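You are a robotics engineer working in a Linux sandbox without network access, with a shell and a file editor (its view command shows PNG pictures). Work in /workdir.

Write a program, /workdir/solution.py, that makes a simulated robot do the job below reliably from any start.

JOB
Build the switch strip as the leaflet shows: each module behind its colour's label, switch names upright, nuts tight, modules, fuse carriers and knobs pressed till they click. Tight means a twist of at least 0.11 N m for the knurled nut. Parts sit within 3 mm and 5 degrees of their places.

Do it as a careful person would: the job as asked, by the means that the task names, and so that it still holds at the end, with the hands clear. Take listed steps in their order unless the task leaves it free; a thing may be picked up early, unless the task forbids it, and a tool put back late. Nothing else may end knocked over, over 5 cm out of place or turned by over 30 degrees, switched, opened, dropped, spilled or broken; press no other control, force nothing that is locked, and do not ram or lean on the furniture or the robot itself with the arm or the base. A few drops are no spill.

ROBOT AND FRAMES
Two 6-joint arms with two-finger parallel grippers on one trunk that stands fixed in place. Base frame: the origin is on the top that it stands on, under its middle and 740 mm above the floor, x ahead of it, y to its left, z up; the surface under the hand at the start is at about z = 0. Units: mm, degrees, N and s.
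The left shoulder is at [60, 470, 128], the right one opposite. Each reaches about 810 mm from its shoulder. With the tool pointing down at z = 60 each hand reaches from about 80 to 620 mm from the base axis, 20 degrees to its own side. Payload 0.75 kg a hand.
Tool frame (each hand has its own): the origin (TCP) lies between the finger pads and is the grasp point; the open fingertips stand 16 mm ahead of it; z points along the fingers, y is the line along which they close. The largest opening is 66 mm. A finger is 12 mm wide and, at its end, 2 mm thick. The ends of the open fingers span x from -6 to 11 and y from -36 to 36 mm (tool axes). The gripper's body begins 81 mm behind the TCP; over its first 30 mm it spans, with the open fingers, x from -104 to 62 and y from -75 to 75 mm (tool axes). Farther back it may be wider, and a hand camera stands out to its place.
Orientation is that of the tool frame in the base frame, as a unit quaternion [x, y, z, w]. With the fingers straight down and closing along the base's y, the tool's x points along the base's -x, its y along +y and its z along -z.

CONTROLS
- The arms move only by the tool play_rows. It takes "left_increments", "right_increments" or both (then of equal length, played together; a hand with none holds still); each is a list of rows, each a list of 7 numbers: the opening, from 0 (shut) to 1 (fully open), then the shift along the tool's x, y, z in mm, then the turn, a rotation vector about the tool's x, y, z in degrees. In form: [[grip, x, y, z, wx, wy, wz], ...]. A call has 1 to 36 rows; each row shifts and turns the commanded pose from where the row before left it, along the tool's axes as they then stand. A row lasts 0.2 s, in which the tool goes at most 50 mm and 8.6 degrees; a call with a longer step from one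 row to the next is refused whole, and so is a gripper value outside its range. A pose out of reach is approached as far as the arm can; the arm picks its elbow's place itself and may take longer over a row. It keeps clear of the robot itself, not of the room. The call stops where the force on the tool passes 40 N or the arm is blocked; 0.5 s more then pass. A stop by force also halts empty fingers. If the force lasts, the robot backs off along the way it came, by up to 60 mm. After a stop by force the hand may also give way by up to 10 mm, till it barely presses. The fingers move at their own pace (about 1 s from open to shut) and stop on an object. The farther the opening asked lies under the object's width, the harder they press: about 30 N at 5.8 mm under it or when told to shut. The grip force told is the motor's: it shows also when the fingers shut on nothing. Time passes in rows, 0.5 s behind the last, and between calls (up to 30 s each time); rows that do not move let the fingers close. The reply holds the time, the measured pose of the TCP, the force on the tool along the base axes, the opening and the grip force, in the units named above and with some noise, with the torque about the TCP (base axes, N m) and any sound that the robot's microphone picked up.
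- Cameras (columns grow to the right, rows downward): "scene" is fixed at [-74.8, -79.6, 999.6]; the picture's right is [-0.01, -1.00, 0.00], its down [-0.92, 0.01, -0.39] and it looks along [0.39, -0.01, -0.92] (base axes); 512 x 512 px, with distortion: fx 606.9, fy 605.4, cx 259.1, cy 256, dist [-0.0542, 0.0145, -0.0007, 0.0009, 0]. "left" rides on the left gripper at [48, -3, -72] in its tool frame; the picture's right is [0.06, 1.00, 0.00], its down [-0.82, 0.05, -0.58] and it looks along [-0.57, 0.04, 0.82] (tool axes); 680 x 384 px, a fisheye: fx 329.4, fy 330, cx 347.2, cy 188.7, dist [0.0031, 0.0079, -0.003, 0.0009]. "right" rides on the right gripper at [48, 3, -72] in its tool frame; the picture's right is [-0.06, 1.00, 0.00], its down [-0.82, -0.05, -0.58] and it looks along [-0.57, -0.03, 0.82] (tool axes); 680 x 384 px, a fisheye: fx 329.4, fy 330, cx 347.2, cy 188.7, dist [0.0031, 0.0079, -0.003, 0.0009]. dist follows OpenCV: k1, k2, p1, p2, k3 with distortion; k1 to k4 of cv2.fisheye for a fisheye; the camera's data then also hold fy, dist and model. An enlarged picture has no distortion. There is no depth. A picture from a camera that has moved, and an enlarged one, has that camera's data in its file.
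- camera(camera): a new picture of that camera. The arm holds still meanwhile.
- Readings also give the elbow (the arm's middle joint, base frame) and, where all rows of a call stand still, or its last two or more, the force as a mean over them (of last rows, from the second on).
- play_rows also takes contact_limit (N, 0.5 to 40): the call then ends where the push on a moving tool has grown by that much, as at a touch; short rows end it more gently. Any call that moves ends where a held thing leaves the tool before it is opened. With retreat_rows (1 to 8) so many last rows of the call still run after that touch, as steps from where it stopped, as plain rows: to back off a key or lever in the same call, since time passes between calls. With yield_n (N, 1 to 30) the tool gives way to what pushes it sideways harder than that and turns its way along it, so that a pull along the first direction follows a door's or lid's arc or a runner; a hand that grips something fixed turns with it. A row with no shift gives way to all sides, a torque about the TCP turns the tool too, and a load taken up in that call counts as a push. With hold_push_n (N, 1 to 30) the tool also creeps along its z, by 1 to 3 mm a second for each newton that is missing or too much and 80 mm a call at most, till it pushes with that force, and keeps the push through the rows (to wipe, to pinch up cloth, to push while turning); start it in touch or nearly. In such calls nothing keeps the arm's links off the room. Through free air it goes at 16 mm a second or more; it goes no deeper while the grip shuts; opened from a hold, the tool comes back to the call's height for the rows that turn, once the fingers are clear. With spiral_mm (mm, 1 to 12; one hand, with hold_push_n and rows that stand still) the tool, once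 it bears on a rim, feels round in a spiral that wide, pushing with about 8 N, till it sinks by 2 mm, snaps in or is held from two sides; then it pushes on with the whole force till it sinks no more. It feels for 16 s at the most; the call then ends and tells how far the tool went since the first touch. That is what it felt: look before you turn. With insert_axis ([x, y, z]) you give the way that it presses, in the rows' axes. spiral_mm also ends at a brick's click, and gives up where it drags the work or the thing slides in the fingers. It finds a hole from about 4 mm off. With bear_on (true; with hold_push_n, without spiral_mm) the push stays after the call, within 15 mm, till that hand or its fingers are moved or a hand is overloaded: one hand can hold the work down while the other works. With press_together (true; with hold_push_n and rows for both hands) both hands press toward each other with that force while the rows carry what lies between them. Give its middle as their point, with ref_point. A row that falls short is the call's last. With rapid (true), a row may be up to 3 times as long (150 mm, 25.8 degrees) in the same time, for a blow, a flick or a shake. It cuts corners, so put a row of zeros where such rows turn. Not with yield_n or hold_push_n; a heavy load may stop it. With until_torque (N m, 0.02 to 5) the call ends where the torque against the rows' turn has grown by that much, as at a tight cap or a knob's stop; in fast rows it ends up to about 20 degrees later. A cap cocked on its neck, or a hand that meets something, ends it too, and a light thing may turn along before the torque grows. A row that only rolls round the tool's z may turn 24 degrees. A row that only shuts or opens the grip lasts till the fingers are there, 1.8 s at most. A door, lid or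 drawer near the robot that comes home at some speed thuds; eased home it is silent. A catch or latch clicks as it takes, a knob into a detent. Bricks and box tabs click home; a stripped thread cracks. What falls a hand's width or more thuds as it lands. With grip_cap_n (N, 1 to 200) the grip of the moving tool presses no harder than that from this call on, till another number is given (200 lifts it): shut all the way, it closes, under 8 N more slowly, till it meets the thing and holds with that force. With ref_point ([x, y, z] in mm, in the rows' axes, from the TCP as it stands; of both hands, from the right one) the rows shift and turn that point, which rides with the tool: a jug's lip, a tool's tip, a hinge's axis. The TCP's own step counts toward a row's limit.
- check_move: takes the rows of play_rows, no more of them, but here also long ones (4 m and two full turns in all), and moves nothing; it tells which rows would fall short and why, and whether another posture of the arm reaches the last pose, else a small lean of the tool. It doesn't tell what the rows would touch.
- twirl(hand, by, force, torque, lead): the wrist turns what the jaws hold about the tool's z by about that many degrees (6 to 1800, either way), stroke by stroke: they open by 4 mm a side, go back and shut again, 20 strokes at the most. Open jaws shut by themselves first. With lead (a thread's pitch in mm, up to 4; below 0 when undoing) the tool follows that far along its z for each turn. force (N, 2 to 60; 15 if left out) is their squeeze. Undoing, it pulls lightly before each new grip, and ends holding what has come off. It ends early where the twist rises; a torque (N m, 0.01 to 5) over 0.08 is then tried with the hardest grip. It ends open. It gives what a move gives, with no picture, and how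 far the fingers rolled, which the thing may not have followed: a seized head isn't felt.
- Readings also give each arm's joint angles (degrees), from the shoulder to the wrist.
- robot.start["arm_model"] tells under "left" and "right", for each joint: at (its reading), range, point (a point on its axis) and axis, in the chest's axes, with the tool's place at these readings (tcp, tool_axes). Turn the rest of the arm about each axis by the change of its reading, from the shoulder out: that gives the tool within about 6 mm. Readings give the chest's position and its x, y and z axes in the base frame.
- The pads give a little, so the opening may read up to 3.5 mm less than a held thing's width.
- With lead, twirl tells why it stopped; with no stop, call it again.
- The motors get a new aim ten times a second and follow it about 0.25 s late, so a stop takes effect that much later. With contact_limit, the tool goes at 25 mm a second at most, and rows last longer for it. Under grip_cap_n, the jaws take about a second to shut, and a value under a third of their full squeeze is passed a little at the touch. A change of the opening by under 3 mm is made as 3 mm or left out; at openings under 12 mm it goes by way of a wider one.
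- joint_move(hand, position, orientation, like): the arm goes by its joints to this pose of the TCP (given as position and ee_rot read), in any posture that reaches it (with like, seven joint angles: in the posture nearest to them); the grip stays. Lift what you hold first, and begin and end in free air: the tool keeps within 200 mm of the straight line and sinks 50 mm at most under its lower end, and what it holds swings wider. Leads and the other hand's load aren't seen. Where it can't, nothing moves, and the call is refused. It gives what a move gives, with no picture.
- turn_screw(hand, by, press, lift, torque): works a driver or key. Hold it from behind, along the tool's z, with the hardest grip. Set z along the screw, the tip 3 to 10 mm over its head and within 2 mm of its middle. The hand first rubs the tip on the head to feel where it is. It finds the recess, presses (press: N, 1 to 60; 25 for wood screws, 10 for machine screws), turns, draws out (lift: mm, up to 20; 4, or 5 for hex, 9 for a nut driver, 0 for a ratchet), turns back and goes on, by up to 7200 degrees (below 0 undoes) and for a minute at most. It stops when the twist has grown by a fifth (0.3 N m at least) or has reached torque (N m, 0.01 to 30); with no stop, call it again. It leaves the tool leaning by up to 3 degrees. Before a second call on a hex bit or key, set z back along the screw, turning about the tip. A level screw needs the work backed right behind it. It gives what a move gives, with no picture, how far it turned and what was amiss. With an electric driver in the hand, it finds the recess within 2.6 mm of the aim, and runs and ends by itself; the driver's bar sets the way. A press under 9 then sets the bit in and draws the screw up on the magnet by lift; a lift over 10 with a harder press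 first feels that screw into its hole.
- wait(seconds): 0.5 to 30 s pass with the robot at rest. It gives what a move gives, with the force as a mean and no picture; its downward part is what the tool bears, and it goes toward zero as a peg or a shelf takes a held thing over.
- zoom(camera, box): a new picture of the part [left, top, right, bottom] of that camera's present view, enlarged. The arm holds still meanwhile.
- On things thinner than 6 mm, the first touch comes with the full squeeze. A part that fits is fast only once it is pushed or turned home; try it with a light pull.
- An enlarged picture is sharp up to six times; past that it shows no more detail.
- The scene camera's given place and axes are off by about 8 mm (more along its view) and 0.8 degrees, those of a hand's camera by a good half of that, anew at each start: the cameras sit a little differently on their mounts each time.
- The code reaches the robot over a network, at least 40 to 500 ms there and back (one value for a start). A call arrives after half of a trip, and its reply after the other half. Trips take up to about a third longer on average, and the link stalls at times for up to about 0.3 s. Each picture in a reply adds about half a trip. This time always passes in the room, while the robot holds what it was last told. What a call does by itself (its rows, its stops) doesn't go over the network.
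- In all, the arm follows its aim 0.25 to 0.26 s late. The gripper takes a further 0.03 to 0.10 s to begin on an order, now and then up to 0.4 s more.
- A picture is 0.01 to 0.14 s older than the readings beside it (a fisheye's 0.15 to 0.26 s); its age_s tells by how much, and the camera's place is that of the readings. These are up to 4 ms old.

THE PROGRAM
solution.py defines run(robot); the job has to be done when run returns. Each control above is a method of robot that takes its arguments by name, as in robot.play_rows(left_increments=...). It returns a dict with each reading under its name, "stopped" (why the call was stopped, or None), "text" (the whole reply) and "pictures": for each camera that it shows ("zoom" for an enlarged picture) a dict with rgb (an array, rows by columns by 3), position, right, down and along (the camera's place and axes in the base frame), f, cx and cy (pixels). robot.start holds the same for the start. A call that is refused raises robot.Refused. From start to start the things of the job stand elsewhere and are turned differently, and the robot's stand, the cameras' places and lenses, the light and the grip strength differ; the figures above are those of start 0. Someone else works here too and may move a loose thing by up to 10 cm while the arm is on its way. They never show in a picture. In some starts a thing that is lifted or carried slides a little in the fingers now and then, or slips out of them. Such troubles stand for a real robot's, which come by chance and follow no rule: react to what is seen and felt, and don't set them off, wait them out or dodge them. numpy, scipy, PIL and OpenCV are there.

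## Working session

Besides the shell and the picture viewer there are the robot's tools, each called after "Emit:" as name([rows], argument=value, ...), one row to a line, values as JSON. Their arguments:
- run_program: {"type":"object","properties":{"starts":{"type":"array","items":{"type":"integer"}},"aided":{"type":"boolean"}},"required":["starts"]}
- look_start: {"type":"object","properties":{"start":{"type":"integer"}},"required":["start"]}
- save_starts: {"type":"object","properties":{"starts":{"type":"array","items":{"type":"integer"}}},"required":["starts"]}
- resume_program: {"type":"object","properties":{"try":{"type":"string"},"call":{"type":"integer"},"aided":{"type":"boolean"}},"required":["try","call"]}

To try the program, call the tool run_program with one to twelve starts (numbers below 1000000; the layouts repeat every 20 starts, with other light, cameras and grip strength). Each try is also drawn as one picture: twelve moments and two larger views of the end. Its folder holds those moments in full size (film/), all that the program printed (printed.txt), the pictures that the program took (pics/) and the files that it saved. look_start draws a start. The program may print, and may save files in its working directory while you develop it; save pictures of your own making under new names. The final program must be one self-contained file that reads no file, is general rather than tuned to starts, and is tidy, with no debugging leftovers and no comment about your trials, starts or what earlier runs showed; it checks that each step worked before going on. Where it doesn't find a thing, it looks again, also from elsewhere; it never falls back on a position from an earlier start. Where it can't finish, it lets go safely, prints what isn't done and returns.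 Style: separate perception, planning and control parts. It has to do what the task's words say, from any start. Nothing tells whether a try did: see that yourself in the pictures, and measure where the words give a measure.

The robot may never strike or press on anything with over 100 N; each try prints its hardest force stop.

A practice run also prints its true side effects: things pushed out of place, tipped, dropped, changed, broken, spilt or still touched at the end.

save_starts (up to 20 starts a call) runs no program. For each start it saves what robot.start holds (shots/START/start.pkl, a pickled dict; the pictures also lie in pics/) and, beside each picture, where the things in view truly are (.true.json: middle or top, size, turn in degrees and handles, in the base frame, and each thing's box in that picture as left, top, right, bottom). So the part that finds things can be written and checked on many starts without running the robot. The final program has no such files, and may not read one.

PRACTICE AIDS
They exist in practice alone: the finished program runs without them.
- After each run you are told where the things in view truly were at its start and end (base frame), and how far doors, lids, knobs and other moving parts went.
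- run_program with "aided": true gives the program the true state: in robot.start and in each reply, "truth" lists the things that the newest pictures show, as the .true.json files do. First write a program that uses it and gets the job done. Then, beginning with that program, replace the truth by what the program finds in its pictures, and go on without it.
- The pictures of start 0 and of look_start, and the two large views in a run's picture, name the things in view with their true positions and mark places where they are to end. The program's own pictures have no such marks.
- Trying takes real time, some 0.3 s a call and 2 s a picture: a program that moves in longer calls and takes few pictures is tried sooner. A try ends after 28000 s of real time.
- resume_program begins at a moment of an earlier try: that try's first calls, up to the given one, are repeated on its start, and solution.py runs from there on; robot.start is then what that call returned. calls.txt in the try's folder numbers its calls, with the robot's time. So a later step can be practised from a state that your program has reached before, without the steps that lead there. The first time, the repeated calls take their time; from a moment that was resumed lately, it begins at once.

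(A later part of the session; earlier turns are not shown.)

```bash
cd /workdir && sed -n 330,650p src/c_perception.py
```

```text
    """A patch of a part's top as seen from straight above."""
    xs, ys = np.meshgrid(xs, ys)
    return view.sample(view.image, view.pixels(apply(seen, np.stack([xs, ys, np.full_like(xs, z)], -1))))


def name_side(view, seen):
    """Above 0 if the name on a switch's rocker lies on its -y half."""
    def strokes(side):
        patch = lettering(view, seen, np.arange(-5.2, 5.3, 0.4), side * np.arange(4, 10.6, 0.5), 39.2)
        return np.abs(patch[:, 2:] - patch[:, :-2]).mean() + np.abs(patch[2:] - patch[:-2]).mean() + 0.3
    return np.log(strokes(-1) / strokes(1))


def is_rated(view, seen, z):
    """Between -1 and 1: whether the end of a carrier at height z bears its rating in white."""
    patch = lettering(view, seen, np.arange(-3.6, 3.7, 0.15), np.arange(-3, 3.01, 0.15), z)
    ground, white = np.percentile(patch.min(2), (25, 95))
    return np.clip(((white - ground) / (np.percentile(patch.max(2), 25) + 1) - 0.25) / 0.15, -1, 1)


def rating_side(view, seen):
    """Above 0 if a carrier's rating reads upright.

    A rating ends in an A, which leaves the upper right corner of the lettering emptier than the lower left.
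    """
    xs, ys = np.arange(-4.8, 4.81, 0.15), np.arange(-3, 3.01, 0.15)
    patch = lettering(view, seen, xs, ys, 27.4).min(2)
    ground, white = np.percentile(patch, (35, 95))
    ink = np.clip((patch - ground) / (white - ground + 1) - 0.4, 0, None) + 1e-9
    spans = [np.interp((0.02, 0.98), profile.cumsum() / profile.sum(), axis)
             for profile, axis in ((ink.sum(0), xs), (ink.sum(1), ys))]
    u, v = np.meshgrid(*((axis - span.mean()) for axis, span in zip((xs, ys), spans)))
    corners = [np.exp(-((side * u - np.ptp(spans[0]) / 2) ** 2 / 0.6 + (side * v - np.ptp(spans[1]) / 3) ** 2 / 1.0))
               for side in (-1, 1)]
    return np.log(((ink * corners[0]).sum() + 1) / ((ink * corners[1]).sum() + 1))


def read_thing(view, kind, guess, reaches):
    """Fits a kind to the picture, starting from a pose at rest, and weighs its edges, colours and lettering."""
    spread = (AT_REST @ np.abs(guess[:3, :3])).ravel()
    match = view.fit(kind.shape, inverse(view.camera) @ guess, spread, reaches)
    if kind is KNOB and upright(guess) and 0.2 < match.support < 0.9:
        # Its chamfer shows two rings close together, and one side may have caught the wrong one.
        jolts = pose(position=rings((1.2, 0), sides=6))
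        match = max(match, *(view.fit(kind.shape, match.seen @ jolt, spread, (3, 2, 2)) for jolt in jolts),
                    key=lambda one: one.support)
    paint, casing = (view.colours(kind.shape, match.seen, probes) for probes in (kind.paint, kind.casing))
    place, merit, side = view.camera @ match.seen, match.merit * kind.shape.spacing, 1
    if kind is CARRIER:
        for end, way in ((27.4, 1), (0, -1)):
            sight = inverse(match.seen)[:3, 3] - end * Z
            if way * sight[2] > 0.25 * norm(sight):
                rated = is_rated(view, match.seen, end)
                merit += 10 * max(rated, 0) + 30 * (way * rated - 1)
        side = rating_side(view, match.seen)
    elif kind is SWITCH and upright(place):
        side = name_side(view, match.seen)
    elif place[2, 2] < -0.9:
        # Parts seldom stand on their heads, and a knob looks much the same either way up.
        merit -= 25
    elif kind is NUT and abs(inverse(match.seen)[2, 3]) < 0.15 * norm(match.seen[:3, 3]):
        # Seen edge on, a whole ring falls on one line, which any straight edge bears out.
        merit -= 20
    scores = {}
    for colour in kind.colours:
        own = colour_misfit(paint, colour)
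        body = colour_misfit(casing, "white") if len(kind.casing) else own
        scores[colour] = merit + 8 * (3 - own) + 8 * (3 - body)
    return Reading(kind, place if side > 0 else place @ HALF_TURN, match.support, scores)


def find_things(view):
    """The things that a picture shows on the table, each as its readings, the best one first."""
    peaks = [(score, outline, place) for outline in OUTLINES for score, place in outline.peaks(view)]
    back, candidates = inverse(view.camera), []
    for _, outline, place in sorted(peaks, key=lambda peak: (0.2 - peak[0]) * peak[1].girth ** 0.5):
        middle = apply(place, Z * outline.height / 2)
        if any(found[0].support > 0.7 and found[0].score > 1.2 * outline.girth
               and norm(found[0].middle - middle) < max(found[0].kind.size) / 2 for found in candidates):
            continue
        if view.shows(apply(back @ place, outline.rim)).mean() < 0.7 or not view.shows(apply(back, middle[None])):
            continue
        reach = int(np.clip(2.5 * view.focal / apply(back, middle)[2], 4, 12))
        readings = []
        for kind, rest in outline.rests:
            readings.append(read_thing(view, kind, place @ rest, (reach, reach // 2 + 1, 3, 2)))
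            if readings[0].support < 0.25:
                break
        candidates.append(sorted(readings, key=lambda reading: -reading.score))
    things = []
    for readings in sorted(candidates, key=lambda readings: -readings[0].score):
        best = readings[0]
        if best.credible and not any(covers(view, other[0], best) for other in things):
            things.append(readings)
    return things


def covers(view, reading, other):
    """Whether two readings claim the same part of a picture."""
    def hull(one):
        pixels = view.pixels(apply(inverse(view.camera) @ one.pose, one.kind.shape.corners))
        return cv2.convexHull(pixels.astype(np.float32))
    hulls = hull(reading), hull(other)
    return cv2.intersectConvexConvex(*hulls)[0] > 0.4 * min(map(cv2.contourArea, hulls))


def scan_views(views, shape, trials, blur, most):
    """The sum over pictures of how well a shape lines up with them at each of some like poses."""
    return sum(view.scan(shape, inverse(view.camera) @ trials[0], inverse(view.camera) @ trials, blur, most)
               for view in views)


def read_in_space(views, kind, place):
    """Fits a kind that may lie at any height and tilt to several pictures at once."""
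    chance = np.random.default_rng(0)
    for size, blur in ((1.0, 4.5), (0.6, 2.5), (0.3, 2.5)):
        jolts = chance.normal(size=(500, 6)) * (2, 2, 2, 6, 6, 6) * MM_AND_DEG * np.linspace(0, size, 500)[:, None]
        trials = place @ pose(turn(jolts[:, 3:]), jolts[:, :3] + Z * kind.size[2] / 2) @ shift(z=-kind.size[2] / 2)
        place = trials[scan_views(views, kind.shape, trials, blur, 150).argmax()]
    for reach in (9, 7, 5, 4, 4):
        matches = [view.fit(kind.shape, inverse(view.camera) @ place, (4, 4, 4, 6, 6, 6), (reach,)) for view in views]
        pull = sum(match.information @ offset(place, view.camera @ match.seen) for view, match in zip(views, matches))
        place = nudge(place, np.linalg.solve(sum(match.information for match in matches), pull))
    readings = [read_thing(view, kind, place, (5, 3, 2)) for view in views]
    if sum(reading.pose[:3, 1] @ place[:3, 1] for reading in readings) < 0:
        place = place @ HALF_TURN
    scores = {colour: np.mean([reading.scores[colour] for reading in readings]) for colour in kind.colours}
    return Reading(kind, place, np.mean([reading.support for reading in readings]), scores, perched=True)


def find_perched(views, kind, colour, guesses):
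    """Readings of a part that lies on or against something, the best first. guesses: poses, stacked by attitude."""
    def likeness(view):
        values = view.linear.reshape(-1, 3)
        misfits = colour_misfits(np.c_[values / view.white / 0.75, values.max(1) > 0.94],
                                 "white" if len(kind.casing) else colour)
        return (1 - misfits / 9).astype(np.float32).reshape(view.blocked.shape)

    maps, peaks = [likeness(view) for view in views], []
    inner = block(*0.6 * kind.size[:2], 0.2 * kind.size[2], 0.8 * kind.size[2])
    for trials in guesses:
        scores = sum(view.sample(like, view.pixels(apply(inverse(view.camera) @ trials, inner))).mean(1)
                     for view, like in zip(views, maps)) * 0.4
        chosen = (-scores).argsort()[:len(scores) // 4 + 1]
        trials, scores = trials[chosen], scores[chosen] + scan_views(views, kind.shape, trials[chosen], 4.5, 80)
        peaks += [(scores[k], trials[k]) for k in best_apart(scores, trials[:, :2, 3] / 15, 2)]
    scores, poses = map(np.array, zip(*peaks))
    places = np.c_[poses[:, :3, 3] / 5, poses[:, :3, 2] * 4, np.abs(poses[:, :3, 0]) * 4 * (not kind.is_round)]
    readings = [read_in_space(views, kind, poses[k]) for k in best_apart(scores, places, 40)]
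    return sorted((one for one in readings if one.support > 0.58 and one.scores[colour] > 32),
                  key=lambda one: -one.scores[colour])


def white_of(view, strip):
    """What white looks like to a camera, judged by the frame's grey top."""
    probes = np.array(top_probes(np.arange(-140, 141, 10), (-24.5, 24.5), FRAME_TOP))
    grey = np.median(view.colours(FRAME, inverse(view.camera) @ strip, probes)[:, :3] * view.white, 0)
    return grey / grey[1] / FRAME_TINT


def read_labels(views, strip):
    """The pocket behind each colour's label. Where a label is hidden or unclear the leaflet decides."""
    misfits = 2.0 - 2.0 * np.eye(len(POCKETS))
    for column, x in enumerate(POCKETS):
        probes = np.array([(x + dx, -28.1, 23, 0, -1, 0) for dx in (-8, -3, 3, 8)])
        samples = np.vstack([view.colours(FRAME, inverse(view.camera) @ strip, probes) for view in views])
        misfits[:, column] += [colour_misfit(samples, colour) for colour in LEAFLET_COLOURS]
    return {LEAFLET_COLOURS[row]: POCKETS[column] for row, column in zip(*linear_sum_assignment(misfits))}


def relocate(view, kind, place, reach=10):
    """Reads a thing anew that is expected to rest within reach of a pose."""
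    steps = np.arange(-reach, reach + 0.1)
    moves = np.array(list(itertools.product(steps, steps, (0,) if kind.is_round else (-6, -3, 0, 3, 6))))
    trials = pose(about(Z, moves[:, 2]) @ place[:3, :3], place[:3, 3] + moves * (1, 1, 0))
    back = inverse(view.camera)
    scores = view.scan(kind.shape, back @ place, back @ trials, 3)
    best = max((read_thing(view, kind, trials[k], (10, 7, 5, 3, 2, 2))
                for k in best_apart(scores, moves / (3, 3, 9), 3)), key=lambda reading: reading.support)
    if best.pose[:3, 1] @ place[:3, 1] < 0:
        best.pose = best.pose @ HALF_TURN
    return best


def find_held(view, kind, tool, held):
    """Fits a part that the fingers hold, expected at pose held in the tool frame."""
    def merit(match):
        # From so close, a tilt looks much like a shift: of two good fits the one nearer to held is the likelier.
        slid = offset(back @ PINCH, match.seen @ inverse(held) @ PINCH) / MM_AND_DEG
        return match.support - 0.01 * norm(slid / (1, 0.5, 2, 0.5, give, 0.5))

    back, give = inverse(view.camera) @ tool, 3 if kind is FASCIA else 1
    moves = np.array(list(itertools.product(np.arange(-6, 6.1, 0.5), (-0.7, 0, 0.7), np.arange(-3, 9.1, 0.75),
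                                            np.arange(-6 * give, 6.1 * give, 2))))
    trials = back @ PINCH @ pose(about(Y, moves[:, 3]), moves[:, :3]) @ inverse(PINCH) @ held
    scores = view.scan(kind.shape, back @ held, trials, 2.5) - 0.01 / give * norm(moves / (1, 1, 2, 1))
    return max((view.fit(kind.shape, trials[k], (2, 2, 2, 3, 3, 3), (8, 6, 4, 3, 2, 2))
                for k in best_apart(scores, moves / (1, 1, 1.5, 3), 6)), key=merit)


def find_seated(view, seat, place):
    """The pose of the part that sits in or on a seat, or None if there is none."""
    kind, heights = seat.kind, np.arange(-1, seat.clear + 2, 0.5)[:, None]
    trials = inverse(view.camera) @ place @ pose(position=heights * Z)
    scores = view.scan(kind.crown, trials[0], trials, 2.5)
    match = max((view.fit(kind.crown, trials[k], (1, 1, 2, 3, 3, 2), (6, 4, 3, 2, 2))
                 for k in best_apart(scores, heights / 4, 4)), key=lambda one: one.support)
    misfit = colour_misfit(view.colours(kind.shape, match.seen, kind.paint[kind.paint[:, 5] > 0]), seat.colour)
    trace('seated', view, kind, view.camera @ match.seen, f'{match.support:.2f} {misfit:.1f}', offset(place, view.camera @ match.seen) / U)
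    # An empty holder and the bare frame have much the outline of what goes there, but not its colour.
    return view.camera @ match.seen if match.support > 0.5 and (misfit < 3 or kind not in (CARRIER, FASCIA)) else None


@dataclass(eq=False)
class Thing:
    """A loose thing on the table: the ways to read it, the best first, and whether that is from a close look."""
    readings: list
    checked: bool = False

    @property
    def middle(self):
        return self.readings[0].middle

    def read_as(self, seat):
        return next((one for one in self.readings if one.kind is seat.kind and seat.colour in one.scores), None)


class World:
    """What is known of the table."""

    STRIP = (Solid(block(304, 56, 0, FRAME_TOP)), Solid(block(346, 24, 0, 8)))
    ROBOT = [Solid(rings((radius, 0), (radius, height), sides=12) + (x, y, 0))
             for x, y, radius, height in ((0, 0, 54, 70), (0, 0, 32, 900), (60, -470, 113, 22), (60, -470, 62, 150),
                                          (60, 470, 113, 22), (60, 470, 62, 150))]
    SAME_PLACE = 22

    def __init__(self):
        self.strip = self.leaflet = None
        self.things, self.seats = [], []

    def fixtures(self):
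        """The strip with the parts that are in it, and the robot's post and feet."""
        fitted = [solid.placed(self.strip @ seat.place @ shift(z=seat.height))
                  for seat in self.seats if seat.filled for solid in seat.kind.shape.solids]
        return [solid.placed(self.strip) for solid in self.STRIP] + fitted + self.ROBOT

    def blockers(self, fascia=True):
        """The large things, whose edges are not to be taken for those of small parts."""
        large = self.fixtures() + [solid.placed(self.leaflet) for solid in LEAFLET.solids if self.leaflet is not None]
        large += [thing.readings[0].solid for thing in self.things if fascia and thing.readings[0].kind is FASCIA]
        return [solid.grown(1.5) for solid in large]

    def near(self, point, small=True):
        things = [thing for thing in self.things if (thing.readings[0].kind is not FASCIA) == small]
        nearest = min(things, key=lambda thing: norm(thing.middle - point), default=None)
        return nearest if nearest and norm(nearest.middle - point) < self.SAME_PLACE else None

    def accounts_for(self, point):
        """Whether a part is already known to be at a point."""
        fitted = [seat.kind.middle(self.strip @ seat.place) for seat in self.seats if seat.filled]
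        return any(norm(middle - point) < 9 for middle in fitted + [thing.middle for thing in self.things])

    def screens(self, eye, thing):
        """What hides some of a thing on the bare table from a point."""
        if thing.readings[0].perched:
            return []
        solids = self.fixtures() + [other.readings[0].solid for other in self.things if other is not thing]
        rays = apply(thing.readings[0].pose, thing.readings[0].kind.skin) - eye
        return [solid.grown(1.0) for solid in solids if solid.crossed(eye, rays).any()]

    def expect(self, reading, place):
        """Notes where a thing that has left the fingers should now lie."""
        self.things.append(Thing([Reading(reading.kind, place, reading.support, reading.scores)]))

    def absorb(self, found, anew=None):
        """Takes in what a picture shows. What a close look has told is kept, but for the thing looked at anew."""
        for readings in sorted(found, key=lambda readings: -readings[0].score):
            known = self.near(readings[0].middle)
            if known is None:
                self.things.append(Thing(readings))
            elif known is anew:
                known.readings, anew = readings, None
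            elif not known.checked and readings[0].score > known.readings[0].score:
                known.readings = readings

    def review(self, view, anew=None):
        """Forgets the small things that a picture ought to show but does not, and takes in the others."""
        found = find_things(view)
        for thing in list(self.things):
            kind, place = thing.readings[0].kind, thing.readings[0].pose
            seen = any(norm(readings[0].middle - thing.middle) < 8 for readings in found)
            if seen or kind is FASCIA or thing.readings[0].perched:
                continue
            if thing is anew or view.shows(apply(inverse(view.camera) @ place, kind.skin)).mean() > 0.9:
                again = sorted((read_thing(view, one.kind, one.pose, (12, 8, 5, 3, 2)) for one in thing.readings),
                               key=lambda one: -one.score)
                if again[0].credible and not any(covers(view, readings[0], again[0]) for readings in found):
                    found.append(again)
                else:
                    self.things.remove(thing)
        self.absorb(found, anew)

    def thing_for(self, seat):
        """The thing that goes to a seat when all are shared out among the empty seats, or None."""
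        def doubt(thing, empty):
            reading, best = thing.read_as(empty), thing.readings[0]
            if reading is None:
                return 1000
            return best.score - reading.scores[empty.colour] + 40 * max(0.85 - best.support, 0)

        empties = [other for other in self.seats if not other.filled]
        doubts = [[doubt(thing, empty) for thing in self.things] + [45] * len(empties) for empty in empties]
        chosen = linear_sum_assignment(doubts)[1][empties.index(seat)]
        return self.things[chosen] if chosen < len(self.things) else None
```

Emit:
run_program(starts=[200,201,202,203,204,205,206,207,208,209,210,211])

```text
start 200: the program ran to its end; ended at 2087 s after 887 calls; force stops 0; side effects: none; picture: runs/052_start200/film.png
truly, at the start (base frame, mm): brass fascia middle [446.0, -132.0, 7.0], turned -89.0 degrees; red switch module middle [432.0, -339.0, 20.0], turned -100.0 degrees; yellow switch module middle [363.0, 101.0, 20.0], turned -115.0 degrees; blue switch module middle [139.0, 102.0, 20.0], turned -93.0 degrees; green switch module middle [254.0, 78.0, 20.0], turned -85.0 degrees; white pilot lamp middle [327.0, -411.0, 12.0], turned 113.0 degrees; orange fuse holder middle [284.0, 201.0, 12.0], turned 50.0 degrees; brown fuse holder middle [206.0, -229.0, 12.0], turned -44.0 degrees; black dimmer module middle [138.0, -285.0, 30.0], turned -119.0 degrees; teal dimmer module middle [415.0, 177.0, 12.0], turned -7.0 degrees; orange fuse carrier middle [311.0, -299.0, 14.0], turned -55.0 degrees; brown fuse carrier middle [298.0, -228.0, 14.0], turned -125.0 degrees; knurled nut middle [287.0, -6.0, 5.0], turned -113.0 degrees; knurled nut middle [293.0, -75.0, 5.0], turned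 -108.0 degrees; dimmer knob middle [292.0, -156.0, 9.0], turned -111.0 degrees; dimmer knob middle [231.0, 2.0, 9.0], turned -82.0 degrees
truly, at the end (base frame, mm): brass fascia middle [350.0, -100.0, 37.0], turned -90.0 degrees; red switch module middle [350.0, -16.0, 28.0], turned -90.0 degrees; yellow switch module middle [350.0, -44.0, 28.0], turned -90.0 degrees; blue switch module middle [350.0, -156.0, 28.0], turned -90.0 degrees; green switch module middle [350.0, -184.0, 28.0], turned -90.0 degrees; white pilot lamp middle [350.0, -100.0, 28.0], turned 90.0 degrees; orange fuse holder middle [350.0, -72.0, 26.0], turned -90.0 degrees; brown fuse holder middle [350.0, -128.0, 26.0], turned -89.0 degrees; teal dimmer module middle [350.0, -230.0, 38.0], turned -90.0 degrees; orange fuse carrier middle [350.0, -72.0, 42.0], turned -90.0 degrees; brown fuse carrier middle [350.0, -128.0, 42.0], turned -90.0 degrees; knurled nut middle [350.0, 30.0, 48.0], turned 128.0 degrees; knurled nut middle [350.0, -230.0, 48.0], turned 147.0 degrees; dimmer knob middle [350.0, -230.0, 66.0], turned 1.0 degrees; dimmer knob middle [350.0, 30.0, 66.0], turned 95.0 degrees
The switch strip is built.

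start 201: the program ran to its end; ended at 2100 s after 958 calls; force stops 0; side effects: none; picture: runs/052_start201/film.png
truly, at the start (base frame, mm): brass fascia middle [454.0, -6.0, 7.0], turned 88.0 degrees; red switch module middle [443.0, -294.0, 12.0], turned -180.0 degrees; yellow switch module middle [344.0, 149.0, 20.0], turned -112.0 degrees; blue switch module middle [160.0, 182.0, 20.0], turned -109.0 degrees; green switch module middle [284.0, 61.0, 12.0], turned -41.0 degrees; white pilot lamp middle [200.0, -383.0, 12.0], turned -92.0 degrees; orange fuse holder middle [103.0, -179.0, 12.0], turned -99.0 degrees; brown fuse holder middle [318.0, -395.0, 12.0], turned -57.0 degrees; black dimmer module middle [259.0, -317.0, 30.0], turned -101.0 degrees; teal dimmer module middle [268.0, 133.0, 30.0], turned -122.0 degrees; orange fuse carrier middle [324.0, -304.0, 14.0], turned -77.0 degrees; brown fuse carrier middle [190.0, -163.0, 6.0], turned 62.0 degrees; knurled nut middle [257.0, -11.0, 5.0], turned 112.0 degrees; knurled nut middle [272.0, -76.0, 5.0], turned -92.0 degrees; dimmer knob middle [281.0, -143.0, 9.0], turned -66.0 degrees; dimmer knob middle [195.0, -27.0, 9.0], turned -61.0 degrees
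truly, at the end (base frame, mm): brass fascia middle [350.0, -100.0, 37.0], turned -90.0 degrees; red switch module middle [350.0, -16.0, 28.0], turned -90.0 degrees; yellow switch module middle [350.0, -44.0, 28.0], turned -90.0 degrees; blue switch module middle [350.0, -156.0, 29.0], turned -89.0 degrees; green switch module middle [350.0, -184.0, 28.0], turned -90.0 degrees; white pilot lamp middle [350.0, -100.0, 28.0], turned -90.0 degrees; orange fuse holder middle [350.0, -72.0, 26.0], turned -90.0 degrees; brown fuse holder middle [350.0, -128.0, 26.0], turned 90.0 degrees; black dimmer module middle [350.0, 30.0, 38.0], turned 90.0 degrees; teal dimmer module middle [350.0, -230.0, 38.0], turned -90.0 degrees; orange fuse carrier middle [350.0, -72.0, 41.0], turned -90.0 degrees; brown fuse carrier middle [350.0, -128.0, 42.0], turned -90.0 degrees; knurled nut middle [350.0, 30.0, 49.0], turned 155.0 degrees; knurled nut middle [350.0, -230.0, 48.0], turned 13.0 degrees; dimmer knob middle [350.0, -230.0, 66.0], turned 53.0 degrees; dimmer knob middle [350.0, 30.0, 66.0], turned 77.0 degrees
The switch strip is built.

start 202: the program ran to its end; ended at 2391 s after 967 calls; force stops 0; side effects: none; picture: runs/052_start202/film.png
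truly, at the start (base frame, mm): brass fascia middle [437.0, -6.0, 7.0], turned -99.0 degrees; red switch module middle [389.0, -298.0, 20.0], turned -127.0 degrees; yellow switch module middle [302.0, 136.0, 12.0], turned -5.0 degrees; blue switch module middle [170.0, 167.0, 20.0], turned -59.0 degrees; green switch module middle [231.0, 34.0, 20.0], turned -73.0 degrees; white pilot lamp middle [373.0, -407.0, 12.0], turned 165.0 degrees; orange fuse holder middle [144.0, 94.0, 12.0], turned 67.0 degrees; brown fuse holder middle [155.0, -78.0, 12.0], turned 82.0 degrees; black dimmer module middle [199.0, -350.0, 12.0], turned -41.0 degrees; teal dimmer module middle [432.0, 220.0, 30.0], turned -67.0 degrees; orange fuse carrier middle [309.0, -152.0, 14.0], turned -116.0 degrees; brown fuse carrier middle [233.0, -211.0, 14.0], turned -83.0 degrees; knurled nut middle [300.0, 12.0, 5.0], turned -83.0 degrees; knurled nut middle [296.0, -51.0, 5.0], turned -99.0 degrees; dimmer knob middle [237.0, -144.0, 9.0], turned 79.0 degrees; dimmer knob middle [231.0, -90.0, 9.0], turned -78.0 degrees
truly, at the end (base frame, mm): brass fascia middle [350.0, -101.0, 37.0], turned -90.0 degrees; red switch module middle [350.0, -16.0, 28.0], turned -90.0 degrees; yellow switch module middle [350.0, -44.0, 28.0], turned -90.0 degrees; blue switch module middle [350.0, -156.0, 28.0], turned -90.0 degrees; green switch module middle [350.0, -184.0, 28.0], turned -90.0 degrees; white pilot lamp middle [350.0, -100.0, 28.0], turned 90.0 degrees; orange fuse holder middle [350.0, -72.0, 26.0], turned -90.0 degrees; brown fuse holder middle [350.0, -128.0, 26.0], turned -90.0 degrees; teal dimmer module middle [350.0, -230.0, 38.0], turned -91.0 degrees; orange fuse carrier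 middle [350.0, -72.0, 42.0], turned -91.0 degrees; brown fuse carrier middle [350.0, -128.0, 42.0], turned -90.0 degrees; knurled nut middle [350.0, 30.0, 49.0], turned 114.0 degrees; knurled nut middle [350.0, -230.0, 48.0], turned 96.0 degrees; dimmer knob middle [350.0, 30.0, 66.0], turned 0.0 degrees; dimmer knob middle [350.0, -230.0, 66.0], turned -127.0 degrees
yellow switch at -56 mm: it is no longer where it was
black dimmer at -130 mm: stopped in row 3 (left hand): the held thing left the tool; the commanded pose is now the measured one
The switch strip is built.

start 203: the program ran to its end; ended at 2212 s after 952 calls; force stops 0; side effects: none; picture: runs/052_start203/film.png
truly, at the start (base frame, mm): brass fascia middle [472.0, 59.0, 7.0], turned -99.0 degrees; red switch module middle [345.0, -424.0, 20.0], turned -94.0 degrees; yellow switch module middle [371.0, 145.0, 12.0], turned 76.0 degrees; blue switch module middle [289.0, 233.0, 20.0], turned -84.0 degrees; green switch module middle [281.0, 61.0, 12.0], turned 165.0 degrees; white pilot lamp middle [352.0, -533.0, 12.0], turned -105.0 degrees; orange fuse holder middle [284.0, -35.0, 12.0], turned -2.0 degrees; brown fuse holder middle [457.0, -449.0, 12.0], turned 97.0 degrees; black dimmer module middle [228.0, -331.0, 30.0], turned -94.0 degrees; teal dimmer module middle [254.0, 134.0, 30.0], turned -94.0 degrees; orange fuse carrier middle [144.0, -147.0, 6.0], turned -36.0 degrees; brown fuse carrier middle [227.0, -150.0, 14.0], turned -56.0 degrees; knurled nut middle [226.0, -40.0, 5.0], turned -87.0 degrees; knurled nut middle [293.0, -113.0, 5.0], turned -108.0 degrees; dimmer knob middle [304.0, -172.0, 9.0], turned -80.0 degrees; dimmer knob middle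 [195.0, -88.0, 9.0], turned -69.0 degrees
truly, at the end (base frame, mm): brass fascia middle [350.0, -101.0, 37.0], turned 90.0 degrees; red switch module middle [350.0, -16.0, 28.0], turned -90.0 degrees; yellow switch module middle [350.0, -44.0, 28.0], turned -90.0 degrees; blue switch module middle [350.0, -156.0, 29.0], turned -89.0 degrees; green switch module middle [350.0, -184.0, 28.0], turned -90.0 degrees; white pilot lamp middle [350.0, -100.0, 28.0], turned -90.0 degrees; orange fuse holder middle [350.0, -72.0, 26.0], turned -90.0 degrees; brown fuse holder middle [350.0, -128.0, 26.0], turned -90.0 degrees; teal dimmer module middle [350.0, -230.0, 38.0], turned -90.0 degrees; orange fuse carrier middle [350.0, -72.0, 41.0], turned -90.0 degrees; brown fuse carrier middle [350.0, -128.0, 41.0], turned -89.0 degrees; knurled nut middle [350.0, 30.0, 49.0], turned 151.0 degrees; knurled nut middle [350.0, -230.0, 48.0], turned -123.0 degrees; dimmer knob middle [350.0, -230.0, 66.0], turned 48.0 degrees; dimmer knob middle [350.0, 30.0, 66.0], turned -42.0 degrees
yellow switch at -56 mm: it is no longer where it was
brass fascia at +0 mm: stopped in row 3 (left hand): the held thing left the tool; the commanded pose is now the measured one
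The switch strip is built.

start 204: the program ran to its end; ended at 2016 s after 851 calls; force stops 0; side effects: none; picture: runs/052_start204/film.png
truly, at the start (base frame, mm): brass fascia middle [368.0, -152.0, 7.0], turned -90.0 degrees; red switch module middle [328.0, -454.0, 20.0], turned -116.0 degrees; yellow switch module middle [290.0, 80.0, 20.0], turned -52.0 degrees; blue switch module middle [211.0, 111.0, 20.0], turned -99.0 degrees; green switch module middle [188.0, 9.0, 20.0], turned -102.0 degrees; white pilot lamp middle [81.0, -310.0, 12.0], turned 49.0 degrees; orange fuse holder middle [353.0, 265.0, 12.0], turned 87.0 degrees; brown fuse holder middle [221.0, -426.0, 12.0], turned 9.0 degrees; black dimmer module middle [338.0, -373.0, 30.0], turned -115.0 degrees; teal dimmer module middle [389.0, 163.0, 30.0], turned -74.0 degrees; orange fuse carrier middle [215.0, -335.0, 14.0], turned -66.0 degrees; brown fuse carrier middle [113.0, -154.0, 6.0], turned 82.0 degrees; knurled nut middle [230.0, -44.0, 5.0], turned -68.0 degrees; knurled nut middle [201.0, -196.0, 5.0], turned -97.0 degrees; dimmer knob middle [252.0, -192.0, 9.0], turned -138.0 degrees; dimmer knob middle [163.0, -106.0, 9.0], turned 128.0 degrees
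truly, at the end (base frame, mm): brass fascia middle [300.0, -150.0, 37.0], turned 90.0 degrees; red switch module middle [300.0, -66.0, 28.0], turned -90.0 degrees; yellow switch module middle [300.0, -94.0, 28.0], turned -90.0 degrees; blue switch module middle [300.0, -206.0, 28.0], turned -90.0 degrees; green switch module middle [300.0, -234.0, 28.0], turned -90.0 degrees; white pilot lamp middle [300.0, -150.0, 28.0], turned 90.0 degrees; orange fuse holder middle [300.0, -122.0, 26.0], turned -90.0 degrees; brown fuse holder middle [300.0, -178.0, 26.0], turned -90.0 degrees; teal dimmer module middle [300.0, -280.0, 38.0], turned -90.0 degrees; orange fuse carrier middle [300.0, -122.0, 41.0], turned -90.0 degrees; brown fuse carrier middle [300.0, -178.0, 42.0], turned -91.0 degrees; knurled nut middle [300.0, -20.0, 49.0], turned 117.0 degrees; knurled nut middle [300.0, -280.0, 48.0], turned -169.0 degrees; dimmer knob middle [300.0, -20.0, 66.0], turned -109.0 degrees; dimmer knob middle [300.0, -280.0, 66.0], turned 163.0 degrees; leaflet middle [539.0, -226.0, 133.0], turned -82.0 degrees
The switch strip is built.

start 205: the program ran to its end; ended at 2143 s after 981 calls; force stops 0; side effects: none; picture: runs/052_start205/film.png
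truly, at the start (base frame, mm): brass fascia middle [375.0, -146.0, 7.0], turned -96.0 degrees; red switch module middle [291.0, -409.0, 20.0], turned -98.0 degrees; yellow switch module middle [281.0, 106.0, 12.0], turned -5.0 degrees; blue switch module middle [200.0, 170.0, 20.0], turned -65.0 degrees; green switch module middle [109.0, -86.0, 12.0], turned -21.0 degrees; white pilot lamp middle [387.0, -426.0, 12.0], turned -121.0 degrees; orange fuse holder middle [96.0, 56.0, 12.0], turned 57.0 degrees; brown fuse holder middle [144.0, -253.0, 12.0], turned 78.0 degrees; black dimmer module middle [218.0, -480.0, 12.0], turned 132.0 degrees; teal dimmer module middle [283.0, 187.0, 12.0], turned 143.0 degrees; orange fuse carrier middle [121.0, -198.0, 6.0], turned 96.0 degrees; brown fuse carrier middle [259.0, -254.0, 14.0], turned -65.0 degrees; knurled nut middle [160.0, -145.0, 5.0], turned -114.0 degrees; knurled nut middle [219.0, -99.0, 5.0], turned -78.0 degrees; dimmer knob middle [257.0, -201.0, 9.0], turned -97.0 degrees; dimmer knob middle [181.0, -36.0, 9.0], turned -113.0 degrees
truly, at the end (base frame, mm): brass fascia middle [300.0, -150.0, 37.0], turned -90.0 degrees; red switch module middle [300.0, -66.0, 28.0], turned -90.0 degrees; yellow switch module middle [300.0, -94.0, 28.0], turned -90.0 degrees; blue switch module middle [300.0, -206.0, 29.0], turned -90.0 degrees; green switch module middle [300.0, -234.0, 29.0], turned -90.0 degrees; white pilot lamp middle [300.0, -150.0, 28.0], turned 90.0 degrees; orange fuse holder middle [300.0, -122.0, 26.0], turned -90.0 degrees; brown fuse holder middle [300.0, -178.0, 26.0], turned -90.0 degrees; teal dimmer module middle [300.0, -280.0, 38.0], turned -90.0 degrees; orange fuse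 carrier middle [300.0, -122.0, 42.0], turned -90.0 degrees; brown fuse carrier middle [300.0, -178.0, 42.0], turned -90.0 degrees; knurled nut middle [300.0, -20.0, 49.0], turned 114.0 degrees; knurled nut middle [300.0, -280.0, 49.0], turned 160.0 degrees; dimmer knob middle [300.0, -20.0, 66.0], turned -128.0 degrees; dimmer knob middle [300.0, -280.0, 66.0], turned -170.0 degrees
The switch strip is built.

start 206: the program ran to its end; ended at 1958 s after 829 calls; force stops 0; side effects: none; picture: runs/052_start206/film.png
truly, at the start (base frame, mm): brass fascia middle [419.0, -285.0, 7.0], turned 96.0 degrees; red switch module middle [249.0, -363.0, 20.0], turned -118.0 degrees; yellow switch module middle [276.0, 205.0, 20.0], turned -100.0 degrees; blue switch module middle [333.0, 294.0, 20.0], turned -99.0 degrees; green switch module middle [184.0, 144.0, 12.0], turned 162.0 degrees; white pilot lamp middle [116.0, -85.0, 12.0], turned 58.0 degrees; orange fuse holder middle [74.0, 105.0, 12.0], turned 135.0 degrees; brown fuse holder middle [318.0, -300.0, 12.0], turned -89.0 degrees; black dimmer module middle [146.0, -278.0, 30.0], turned -57.0 degrees; teal dimmer module middle [390.0, 135.0, 30.0], turned -124.0 degrees; orange fuse carrier middle [226.0, -260.0, 14.0], turned -91.0 degrees; brown fuse carrier middle [179.0, -101.0, 14.0], turned -124.0 degrees; knurled nut middle [237.0, 18.0, 5.0], turned -92.0 degrees; knurled nut middle [185.0, -34.0, 5.0], turned -57.0 degrees; dimmer knob middle [223.0, -110.0, 9.0], turned -92.0 degrees; dimmer knob middle [177.0, 50.0, 9.0], turned -87.0 degrees
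truly, at the end (base frame, mm): brass fascia middle [300.0, -50.0, 37.0], turned -90.0 degrees; red switch module middle [300.0, 34.0, 28.0], turned -90.0 degrees; yellow switch module middle [300.0, 6.0, 28.0], turned -90.0 degrees; blue switch module middle [300.0, -106.0, 28.0], turned -90.0 degrees; green switch module middle [300.0, -134.0, 29.0], turned -90.0 degrees; white pilot lamp middle [300.0, -50.0, 28.0], turned 90.0 degrees; orange fuse holder middle [300.0, -22.0, 26.0], turned 90.0 degrees; brown fuse holder middle [300.0, -78.0, 26.0], turned -90.0 degrees; teal dimmer module middle [300.0, -180.0, 38.0], turned 90.0 degrees; orange fuse carrier middle [300.0, -22.0, 42.0], turned -90.0 degrees; brown fuse carrier middle [300.0, -78.0, 41.0], turned -90.0 degrees; knurled nut middle [300.0, -180.0, 48.0], turned 100.0 degrees; knurled nut middle [300.0, 80.0, 48.0], turned -12.0 degrees; dimmer knob middle [300.0, -180.0, 66.0], turned -2.0 degrees; dimmer knob middle [300.0, 80.0, 66.0], turned 24.0 degrees
The switch strip is built.

start 207: the program ran to its end; ended at 1991 s after 826 calls; force stops 0; side effects: none; picture: runs/052_start207/film.png
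truly, at the start (base frame, mm): brass fascia middle [404.0, 88.0, 7.0], turned -89.0 degrees; red switch module middle [381.0, -456.0, 20.0], turned -61.0 degrees; yellow switch module middle [310.0, 87.0, 20.0], turned -99.0 degrees; blue switch module middle [176.0, 77.0, 20.0], turned -127.0 degrees; green switch module middle [152.0, -65.0, 20.0], turned -87.0 degrees; white pilot lamp middle [309.0, -484.0, 12.0], turned 97.0 degrees; orange fuse holder middle [246.0, 85.0, 12.0], turned 127.0 degrees; brown fuse holder middle [431.0, -217.0, 12.0], turned -141.0 degrees; black dimmer module middle [147.0, -329.0, 30.0], turned -114.0 degrees; teal dimmer module middle [307.0, 164.0, 12.0], turned -22.0 degrees; orange fuse carrier middle [162.0, -251.0, 6.0], turned 83.0 degrees; brown fuse carrier middle [252.0, -244.0, 14.0], turned -116.0 degrees; knurled nut middle [194.0, -174.0, 5.0], turned -102.0 degrees; knurled nut middle [212.0, -92.0, 5.0], turned -100.0 degrees; dimmer knob middle [254.0, -194.0, 9.0], turned -117.0 degrees; dimmer knob middle [155.0, -120.0, 9.0], turned -115.0 degrees
truly, at the end (base frame, mm): brass fascia middle [300.0, -150.0, 37.0], turned -90.0 degrees; red switch module middle [300.0, -66.0, 29.0], turned -90.0 degrees; yellow switch module middle [300.0, -94.0, 29.0], turned -90.0 degrees; blue switch module middle [300.0, -206.0, 28.0], turned -90.0 degrees; green switch module middle [300.0, -234.0, 28.0], turned -90.0 degrees; white pilot lamp middle [300.0, -150.0, 28.0], turned -91.0 degrees; orange fuse holder middle [300.0, -122.0, 26.0], turned 90.0 degrees; brown fuse holder middle [300.0, -178.0, 26.0], turned 90.0 degrees; teal dimmer module middle [300.0, -280.0, 38.0], turned -90.0 degrees; orange fuse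 carrier middle [300.0, -122.0, 42.0], turned -89.0 degrees; brown fuse carrier middle [300.0, -178.0, 42.0], turned -90.0 degrees; knurled nut middle [300.0, -20.0, 48.0], turned 151.0 degrees; knurled nut middle [300.0, -280.0, 48.0], turned -161.0 degrees; dimmer knob middle [300.0, -20.0, 66.0], turned -157.0 degrees; dimmer knob middle [300.0, -280.0, 66.0], turned -147.0 degrees
The switch strip is built.

start 208: the program ran to its end; ended at 2125 s after 901 calls; force stops 0; side effects: none; picture: runs/052_start208/film.png
truly, at the start (base frame, mm): brass fascia middle [412.0, -386.0, 7.0], turned -88.0 degrees; red switch module middle [232.0, -457.0, 20.0], turned -66.0 degrees; yellow switch module middle [373.0, -16.0, 12.0], turned 108.0 degrees; blue switch module middle [168.0, 110.0, 20.0], turned -120.0 degrees; green switch module middle [308.0, 81.0, 12.0], turned 22.0 degrees; white pilot lamp middle [99.0, -236.0, 12.0], turned -136.0 degrees; orange fuse holder middle [400.0, 149.0, 12.0], turned -17.0 degrees; brown fuse holder middle [83.0, -155.0, 12.0], turned -177.0 degrees; black dimmer module middle [187.0, -364.0, 30.0], turned -74.0 degrees; teal dimmer module middle [272.0, 166.0, 30.0], turned -65.0 degrees; orange fuse carrier middle [240.0, -351.0, 14.0], turned -93.0 degrees; brown fuse carrier middle [215.0, -229.0, 14.0], turned -65.0 degrees; knurled nut middle [353.0, -90.0, 5.0], turned -78.0 degrees; knurled nut middle [197.0, -88.0, 5.0], turned -66.0 degrees; dimmer knob middle [361.0, -168.0, 9.0], turned 179.0 degrees; dimmer knob middle [211.0, -180.0, 9.0], turned -91.0 degrees
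truly, at the end (base frame, mm): brass fascia middle [300.0, -150.0, 37.0], turned -90.0 degrees; red switch module middle [300.0, -66.0, 28.0], turned -90.0 degrees; yellow switch module middle [300.0, -94.0, 28.0], turned -90.0 degrees; blue switch module middle [300.0, -206.0, 28.0], turned -90.0 degrees; green switch module middle [300.0, -234.0, 29.0], turned -90.0 degrees; white pilot lamp middle [300.0, -150.0, 28.0], turned -90.0 degrees; orange fuse holder middle [300.0, -122.0, 26.0], turned 90.0 degrees; brown fuse holder middle [300.0, -178.0, 26.0], turned -90.0 degrees; black dimmer module middle [300.0, -20.0, 38.0], turned -90.0 degrees; teal dimmer module middle [300.0, -280.0, 38.0], turned 89.0 degrees; orange fuse carrier middle [300.0, -122.0, 42.0], turned -89.0 degrees; brown fuse carrier middle [300.0, -178.0, 41.0], turned -90.0 degrees; knurled nut middle [300.0, -20.0, 49.0], turned -169.0 degrees; knurled nut middle [300.0, -280.0, 49.0], turned -171.0 degrees; dimmer knob middle [300.0, -280.0, 66.0], turned 151.0 degrees; dimmer knob middle [300.0, -20.0, 66.0], turned 25.0 degrees
yellow switch at -56 mm: the hand does not come to its place
brass fascia at +0 mm: stopped in row 7 (right hand): the held thing left the tool; the commanded pose is now the measured one
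brass knob at -130 mm: stopped in row 6 (right hand): the held thing left the tool; the commanded pose is now the measured one
The switch strip is built.

start 209: the program ran to its end; ended at 1929 s after 870 calls; force stops 0; side effects: none; picture: runs/052_start209/film.png
truly, at the start (base frame, mm): brass fascia middle [389.0, -220.0, 7.0], turned 93.0 degrees; red switch module middle [297.0, -328.0, 20.0], turned -67.0 degrees; yellow switch module middle [375.0, 37.0, 20.0], turned -55.0 degrees; blue switch module middle [135.0, 78.0, 20.0], turned -113.0 degrees; green switch module middle [207.0, 63.0, 12.0], turned -32.0 degrees; white pilot lamp middle [169.0, -336.0, 12.0], turned 173.0 degrees; orange fuse holder middle [355.0, 126.0, 12.0], turned 26.0 degrees; brown fuse holder middle [229.0, -470.0, 12.0], turned 67.0 degrees; black dimmer module middle [232.0, -320.0, 30.0], turned -105.0 degrees; teal dimmer module middle [292.0, 174.0, 30.0], turned -117.0 degrees; orange fuse carrier middle [127.0, -165.0, 6.0], turned 96.0 degrees; brown fuse carrier middle [226.0, -261.0, 14.0], turned -68.0 degrees; knurled nut middle [193.0, -12.0, 5.0], turned -73.0 degrees; knurled nut middle [244.0, -47.0, 5.0], turned 73.0 degrees; dimmer knob middle [241.0, -127.0, 9.0], turned -78.0 degrees; dimmer knob middle [161.0, -113.0, 9.0], turned -109.0 degrees
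truly, at the end (base frame, mm): brass fascia middle [300.0, -100.0, 37.0], turned -90.0 degrees; red switch module middle [300.0, -16.0, 28.0], turned -90.0 degrees; yellow switch module middle [300.0, -44.0, 28.0], turned -91.0 degrees; blue switch module middle [300.0, -156.0, 28.0], turned -90.0 degrees; green switch module middle [300.0, -184.0, 28.0], turned -91.0 degrees; white pilot lamp middle [300.0, -100.0, 28.0], turned -91.0 degrees; orange fuse holder middle [300.0, -72.0, 26.0], turned -90.0 degrees; brown fuse holder middle [300.0, -128.0, 26.0], turned -90.0 degrees; black dimmer module middle [300.0, 30.0, 38.0], turned 90.0 degrees; teal dimmer module middle [300.0, -230.0, 38.0], turned -90.0 degrees; orange fuse carrier middle [300.0, -72.0, 41.0], turned -90.0 degrees; brown fuse carrier middle [300.0, -128.0, 42.0], turned -90.0 degrees; knurled nut middle [300.0, -230.0, 48.0], turned 137.0 degrees; knurled nut middle [300.0, 30.0, 48.0], turned -135.0 degrees; dimmer knob middle [300.0, -230.0, 66.0], turned 124.0 degrees; dimmer knob middle [300.0, 30.0, 66.0], turned 88.0 degrees
The switch strip is built.

start 210: the program ran to its end; ended at 1958 s after 876 calls; force stops 0; side effects: none; picture: runs/052_start210/film.png
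truly, at the start (base frame, mm): brass fascia middle [382.0, -158.0, 7.0], turned 83.0 degrees; red switch module middle [191.0, -370.0, 20.0], turned -78.0 degrees; yellow switch module middle [442.0, 79.0, 20.0], turned -110.0 degrees; blue switch module middle [277.0, 233.0, 20.0], turned -119.0 degrees; green switch module middle [226.0, 55.0, 20.0], turned -61.0 degrees; white pilot lamp middle [64.0, -208.0, 12.0], turned -167.0 degrees; orange fuse holder middle [321.0, 297.0, 12.0], turned -172.0 degrees; brown fuse holder middle [106.0, 40.0, 12.0], turned -141.0 degrees; black dimmer module middle [250.0, -372.0, 30.0], turned -101.0 degrees; teal dimmer module middle [328.0, 178.0, 30.0], turned -88.0 degrees; orange fuse carrier middle [256.0, -284.0, 6.0], turned -9.0 degrees; brown fuse carrier middle [180.0, -180.0, 14.0], turned -103.0 degrees; knurled nut middle [148.0, -129.0, 5.0], turned -88.0 degrees; knurled nut middle [256.0, -73.0, 5.0], turned -60.0 degrees; dimmer knob middle [208.0, -126.0, 9.0], turned -163.0 degrees; dimmer knob middle [165.0, -74.0, 9.0], turned -114.0 degrees
truly, at the end (base frame, mm): brass fascia middle [300.0, -100.0, 37.0], turned 90.0 degrees; red switch module middle [300.0, -16.0, 28.0], turned -90.0 degrees; yellow switch module middle [300.0, -44.0, 28.0], turned -90.0 degrees; blue switch module middle [300.0, -156.0, 28.0], turned -90.0 degrees; green switch module middle [300.0, -184.0, 28.0], turned -90.0 degrees; white pilot lamp middle [300.0, -100.0, 28.0], turned -91.0 degrees; orange fuse holder middle [300.0, -72.0, 26.0], turned -90.0 degrees; brown fuse holder middle [300.0, -128.0, 26.0], turned 90.0 degrees; teal dimmer module middle [300.0, -230.0, 38.0], turned 90.0 degrees; orange fuse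 carrier middle [300.0, -72.0, 42.0], turned -90.0 degrees; brown fuse carrier middle [300.0, -128.0, 42.0], turned -90.0 degrees; knurled nut middle [300.0, -230.0, 48.0], turned -39.0 degrees; knurled nut middle [300.0, 30.0, 48.0], turned 123.0 degrees; dimmer knob middle [300.0, 30.0, 66.0], turned -78.0 degrees; dimmer knob middle [300.0, -230.0, 66.0], turned -54.0 degrees
yellow switch at -56 mm: stopped in row 25 (right hand): the held thing left the tool; the commanded pose is now the measured one
The switch strip is built.

start 211: the program ran to its end; ended at 2034 s after 882 calls; force stops 0; side effects: none; picture: runs/052_start211/film.png
truly, at the start (base frame, mm): brass fascia middle [467.0, -112.0, 7.0], turned 86.0 degrees; red switch module middle [369.0, -331.0, 20.0], turned -115.0 degrees; yellow switch module middle [414.0, 87.0, 20.0], turned -61.0 degrees; blue switch module middle [140.0, 127.0, 12.0], turned -111.0 degrees; green switch module middle [233.0, 88.0, 12.0], turned 42.0 degrees; white pilot lamp middle [170.0, -167.0, 12.0], turned 140.0 degrees; orange fuse holder middle [507.0, 143.0, 12.0], turned -125.0 degrees; brown fuse holder middle [105.0, -317.0, 12.0], turned 144.0 degrees; black dimmer module middle [282.0, -350.0, 30.0], turned -67.0 degrees; teal dimmer module middle [362.0, 200.0, 30.0], turned -101.0 degrees; orange fuse carrier middle [275.0, -282.0, 14.0], turned -63.0 degrees; brown fuse carrier middle [280.0, -73.0, 14.0], turned -83.0 degrees; knurled nut middle [260.0, 15.0, 5.0], turned -92.0 degrees; knurled nut middle [301.0, -13.0, 5.0], turned -88.0 degrees; dimmer knob middle [232.0, -99.0, 9.0], turned -103.0 degrees; dimmer knob middle [299.0, -154.0, 9.0], turned -95.0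 degrees
truly, at the end (base frame, mm): brass fascia middle [350.0, -100.0, 37.0], turned 90.0 degrees; red switch module middle [350.0, -16.0, 28.0], turned -90.0 degrees; yellow switch module middle [350.0, -44.0, 28.0], turned -90.0 degrees; blue switch module middle [350.0, -156.0, 28.0], turned -90.0 degrees; green switch module middle [350.0, -184.0, 28.0], turned -90.0 degrees; white pilot lamp middle [350.0, -100.0, 28.0], turned 90.0 degrees; orange fuse holder middle [350.0, -72.0, 26.0], turned -90.0 degrees; brown fuse holder middle [350.0, -128.0, 26.0], turned 91.0 degrees; black dimmer module middle [350.0, 30.0, 38.0], turned -89.0 degrees; teal dimmer module middle [350.0, -230.0, 38.0], turned 90.0 degrees; orange fuse carrier middle [350.0, -72.0, 42.0], turned -90.0 degrees; brown fuse carrier middle [350.0, -128.0, 42.0], turned -90.0 degrees; knurled nut middle [350.0, 30.0, 48.0], turned 139.0 degrees; knurled nut middle [350.0, -230.0, 48.0], turned -177.0 degrees; dimmer knob middle [350.0, -230.0, 66.0], turned 150.0 degrees; dimmer knob middle [350.0, 30.0, 66.0], turned 8.0 degrees
The switch strip is built.
```

View /workdir/runs/052_start208/film.png

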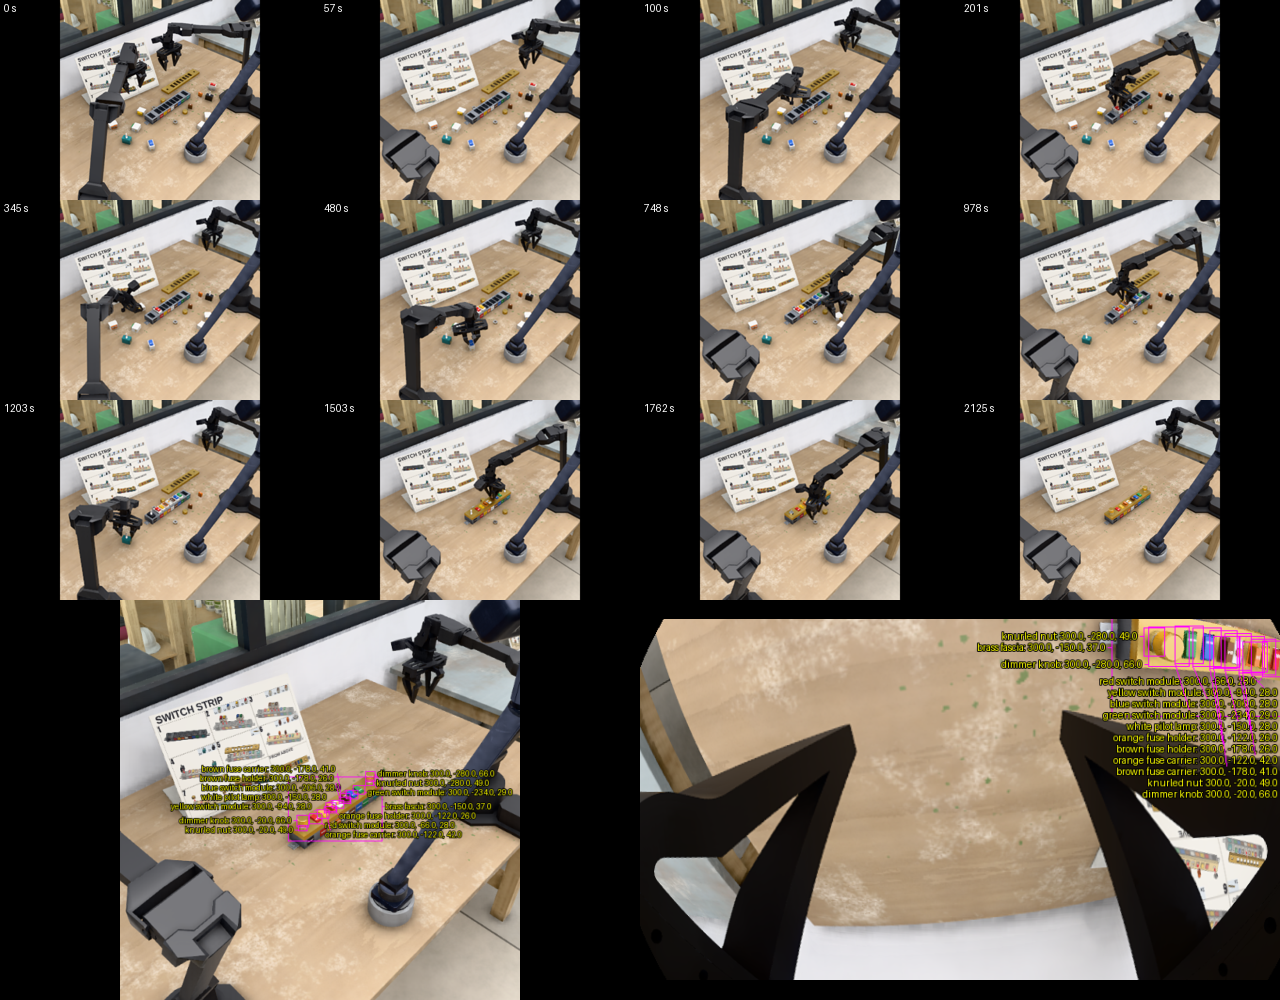

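```bash
cd /workdir && cp solution.py tmp/solution_052.py && cp -r src tmp/src_052 && ls runs/052_start208 runs/052_start208/film && head -5 runs/052_start208/calls.txt | cut -c1-400; for d in runs/052_*; do echo $d $(grep -c snap $d/calls.txt) $(grep -c -i thud $d/calls.txt) $(grep -c -i 'crack' $d/calls.txt) $(grep -c -i 'pop' $d/calls.txt) $(grep -c 'torque' $d/calls.txt); done
```

```text
runs/052_start208:
calls.txt
film
film.png
pics
printed.txt
solution.py

runs/052_start208/film:
00_0s.png
01_57s.png
02_100s.png
03_201s.png
04_345s.png
05_480s.png
06_748s.png
07_978s.png
08_1203s.png
09_1503s.png
10_1762s.png
11_2125s.png
1 5.3 s play_rows
2 7.9 s play_rows
3 8.1 s zoom
4 13.1 s play_rows
5 13.3 s zoom
runs/052_start200 0 0 0 0 0
runs/052_start201 0 0 0 0 0
runs/052_start202 0 0 0 0 0
runs/052_start203 0 0 0 0 0
runs/052_start204 0 0 0 0 0
runs/052_start205 0 0 0 0 0
runs/052_start206 0 0 0 0 0
runs/052_start207 0 0 0 0 0
runs/052_start208 0 0 0 0 0
runs/052_start209 0 0 0 0 0
runs/052_start210 0 0 0 0 0
runs/052_start211 0 0 0 0 0
```

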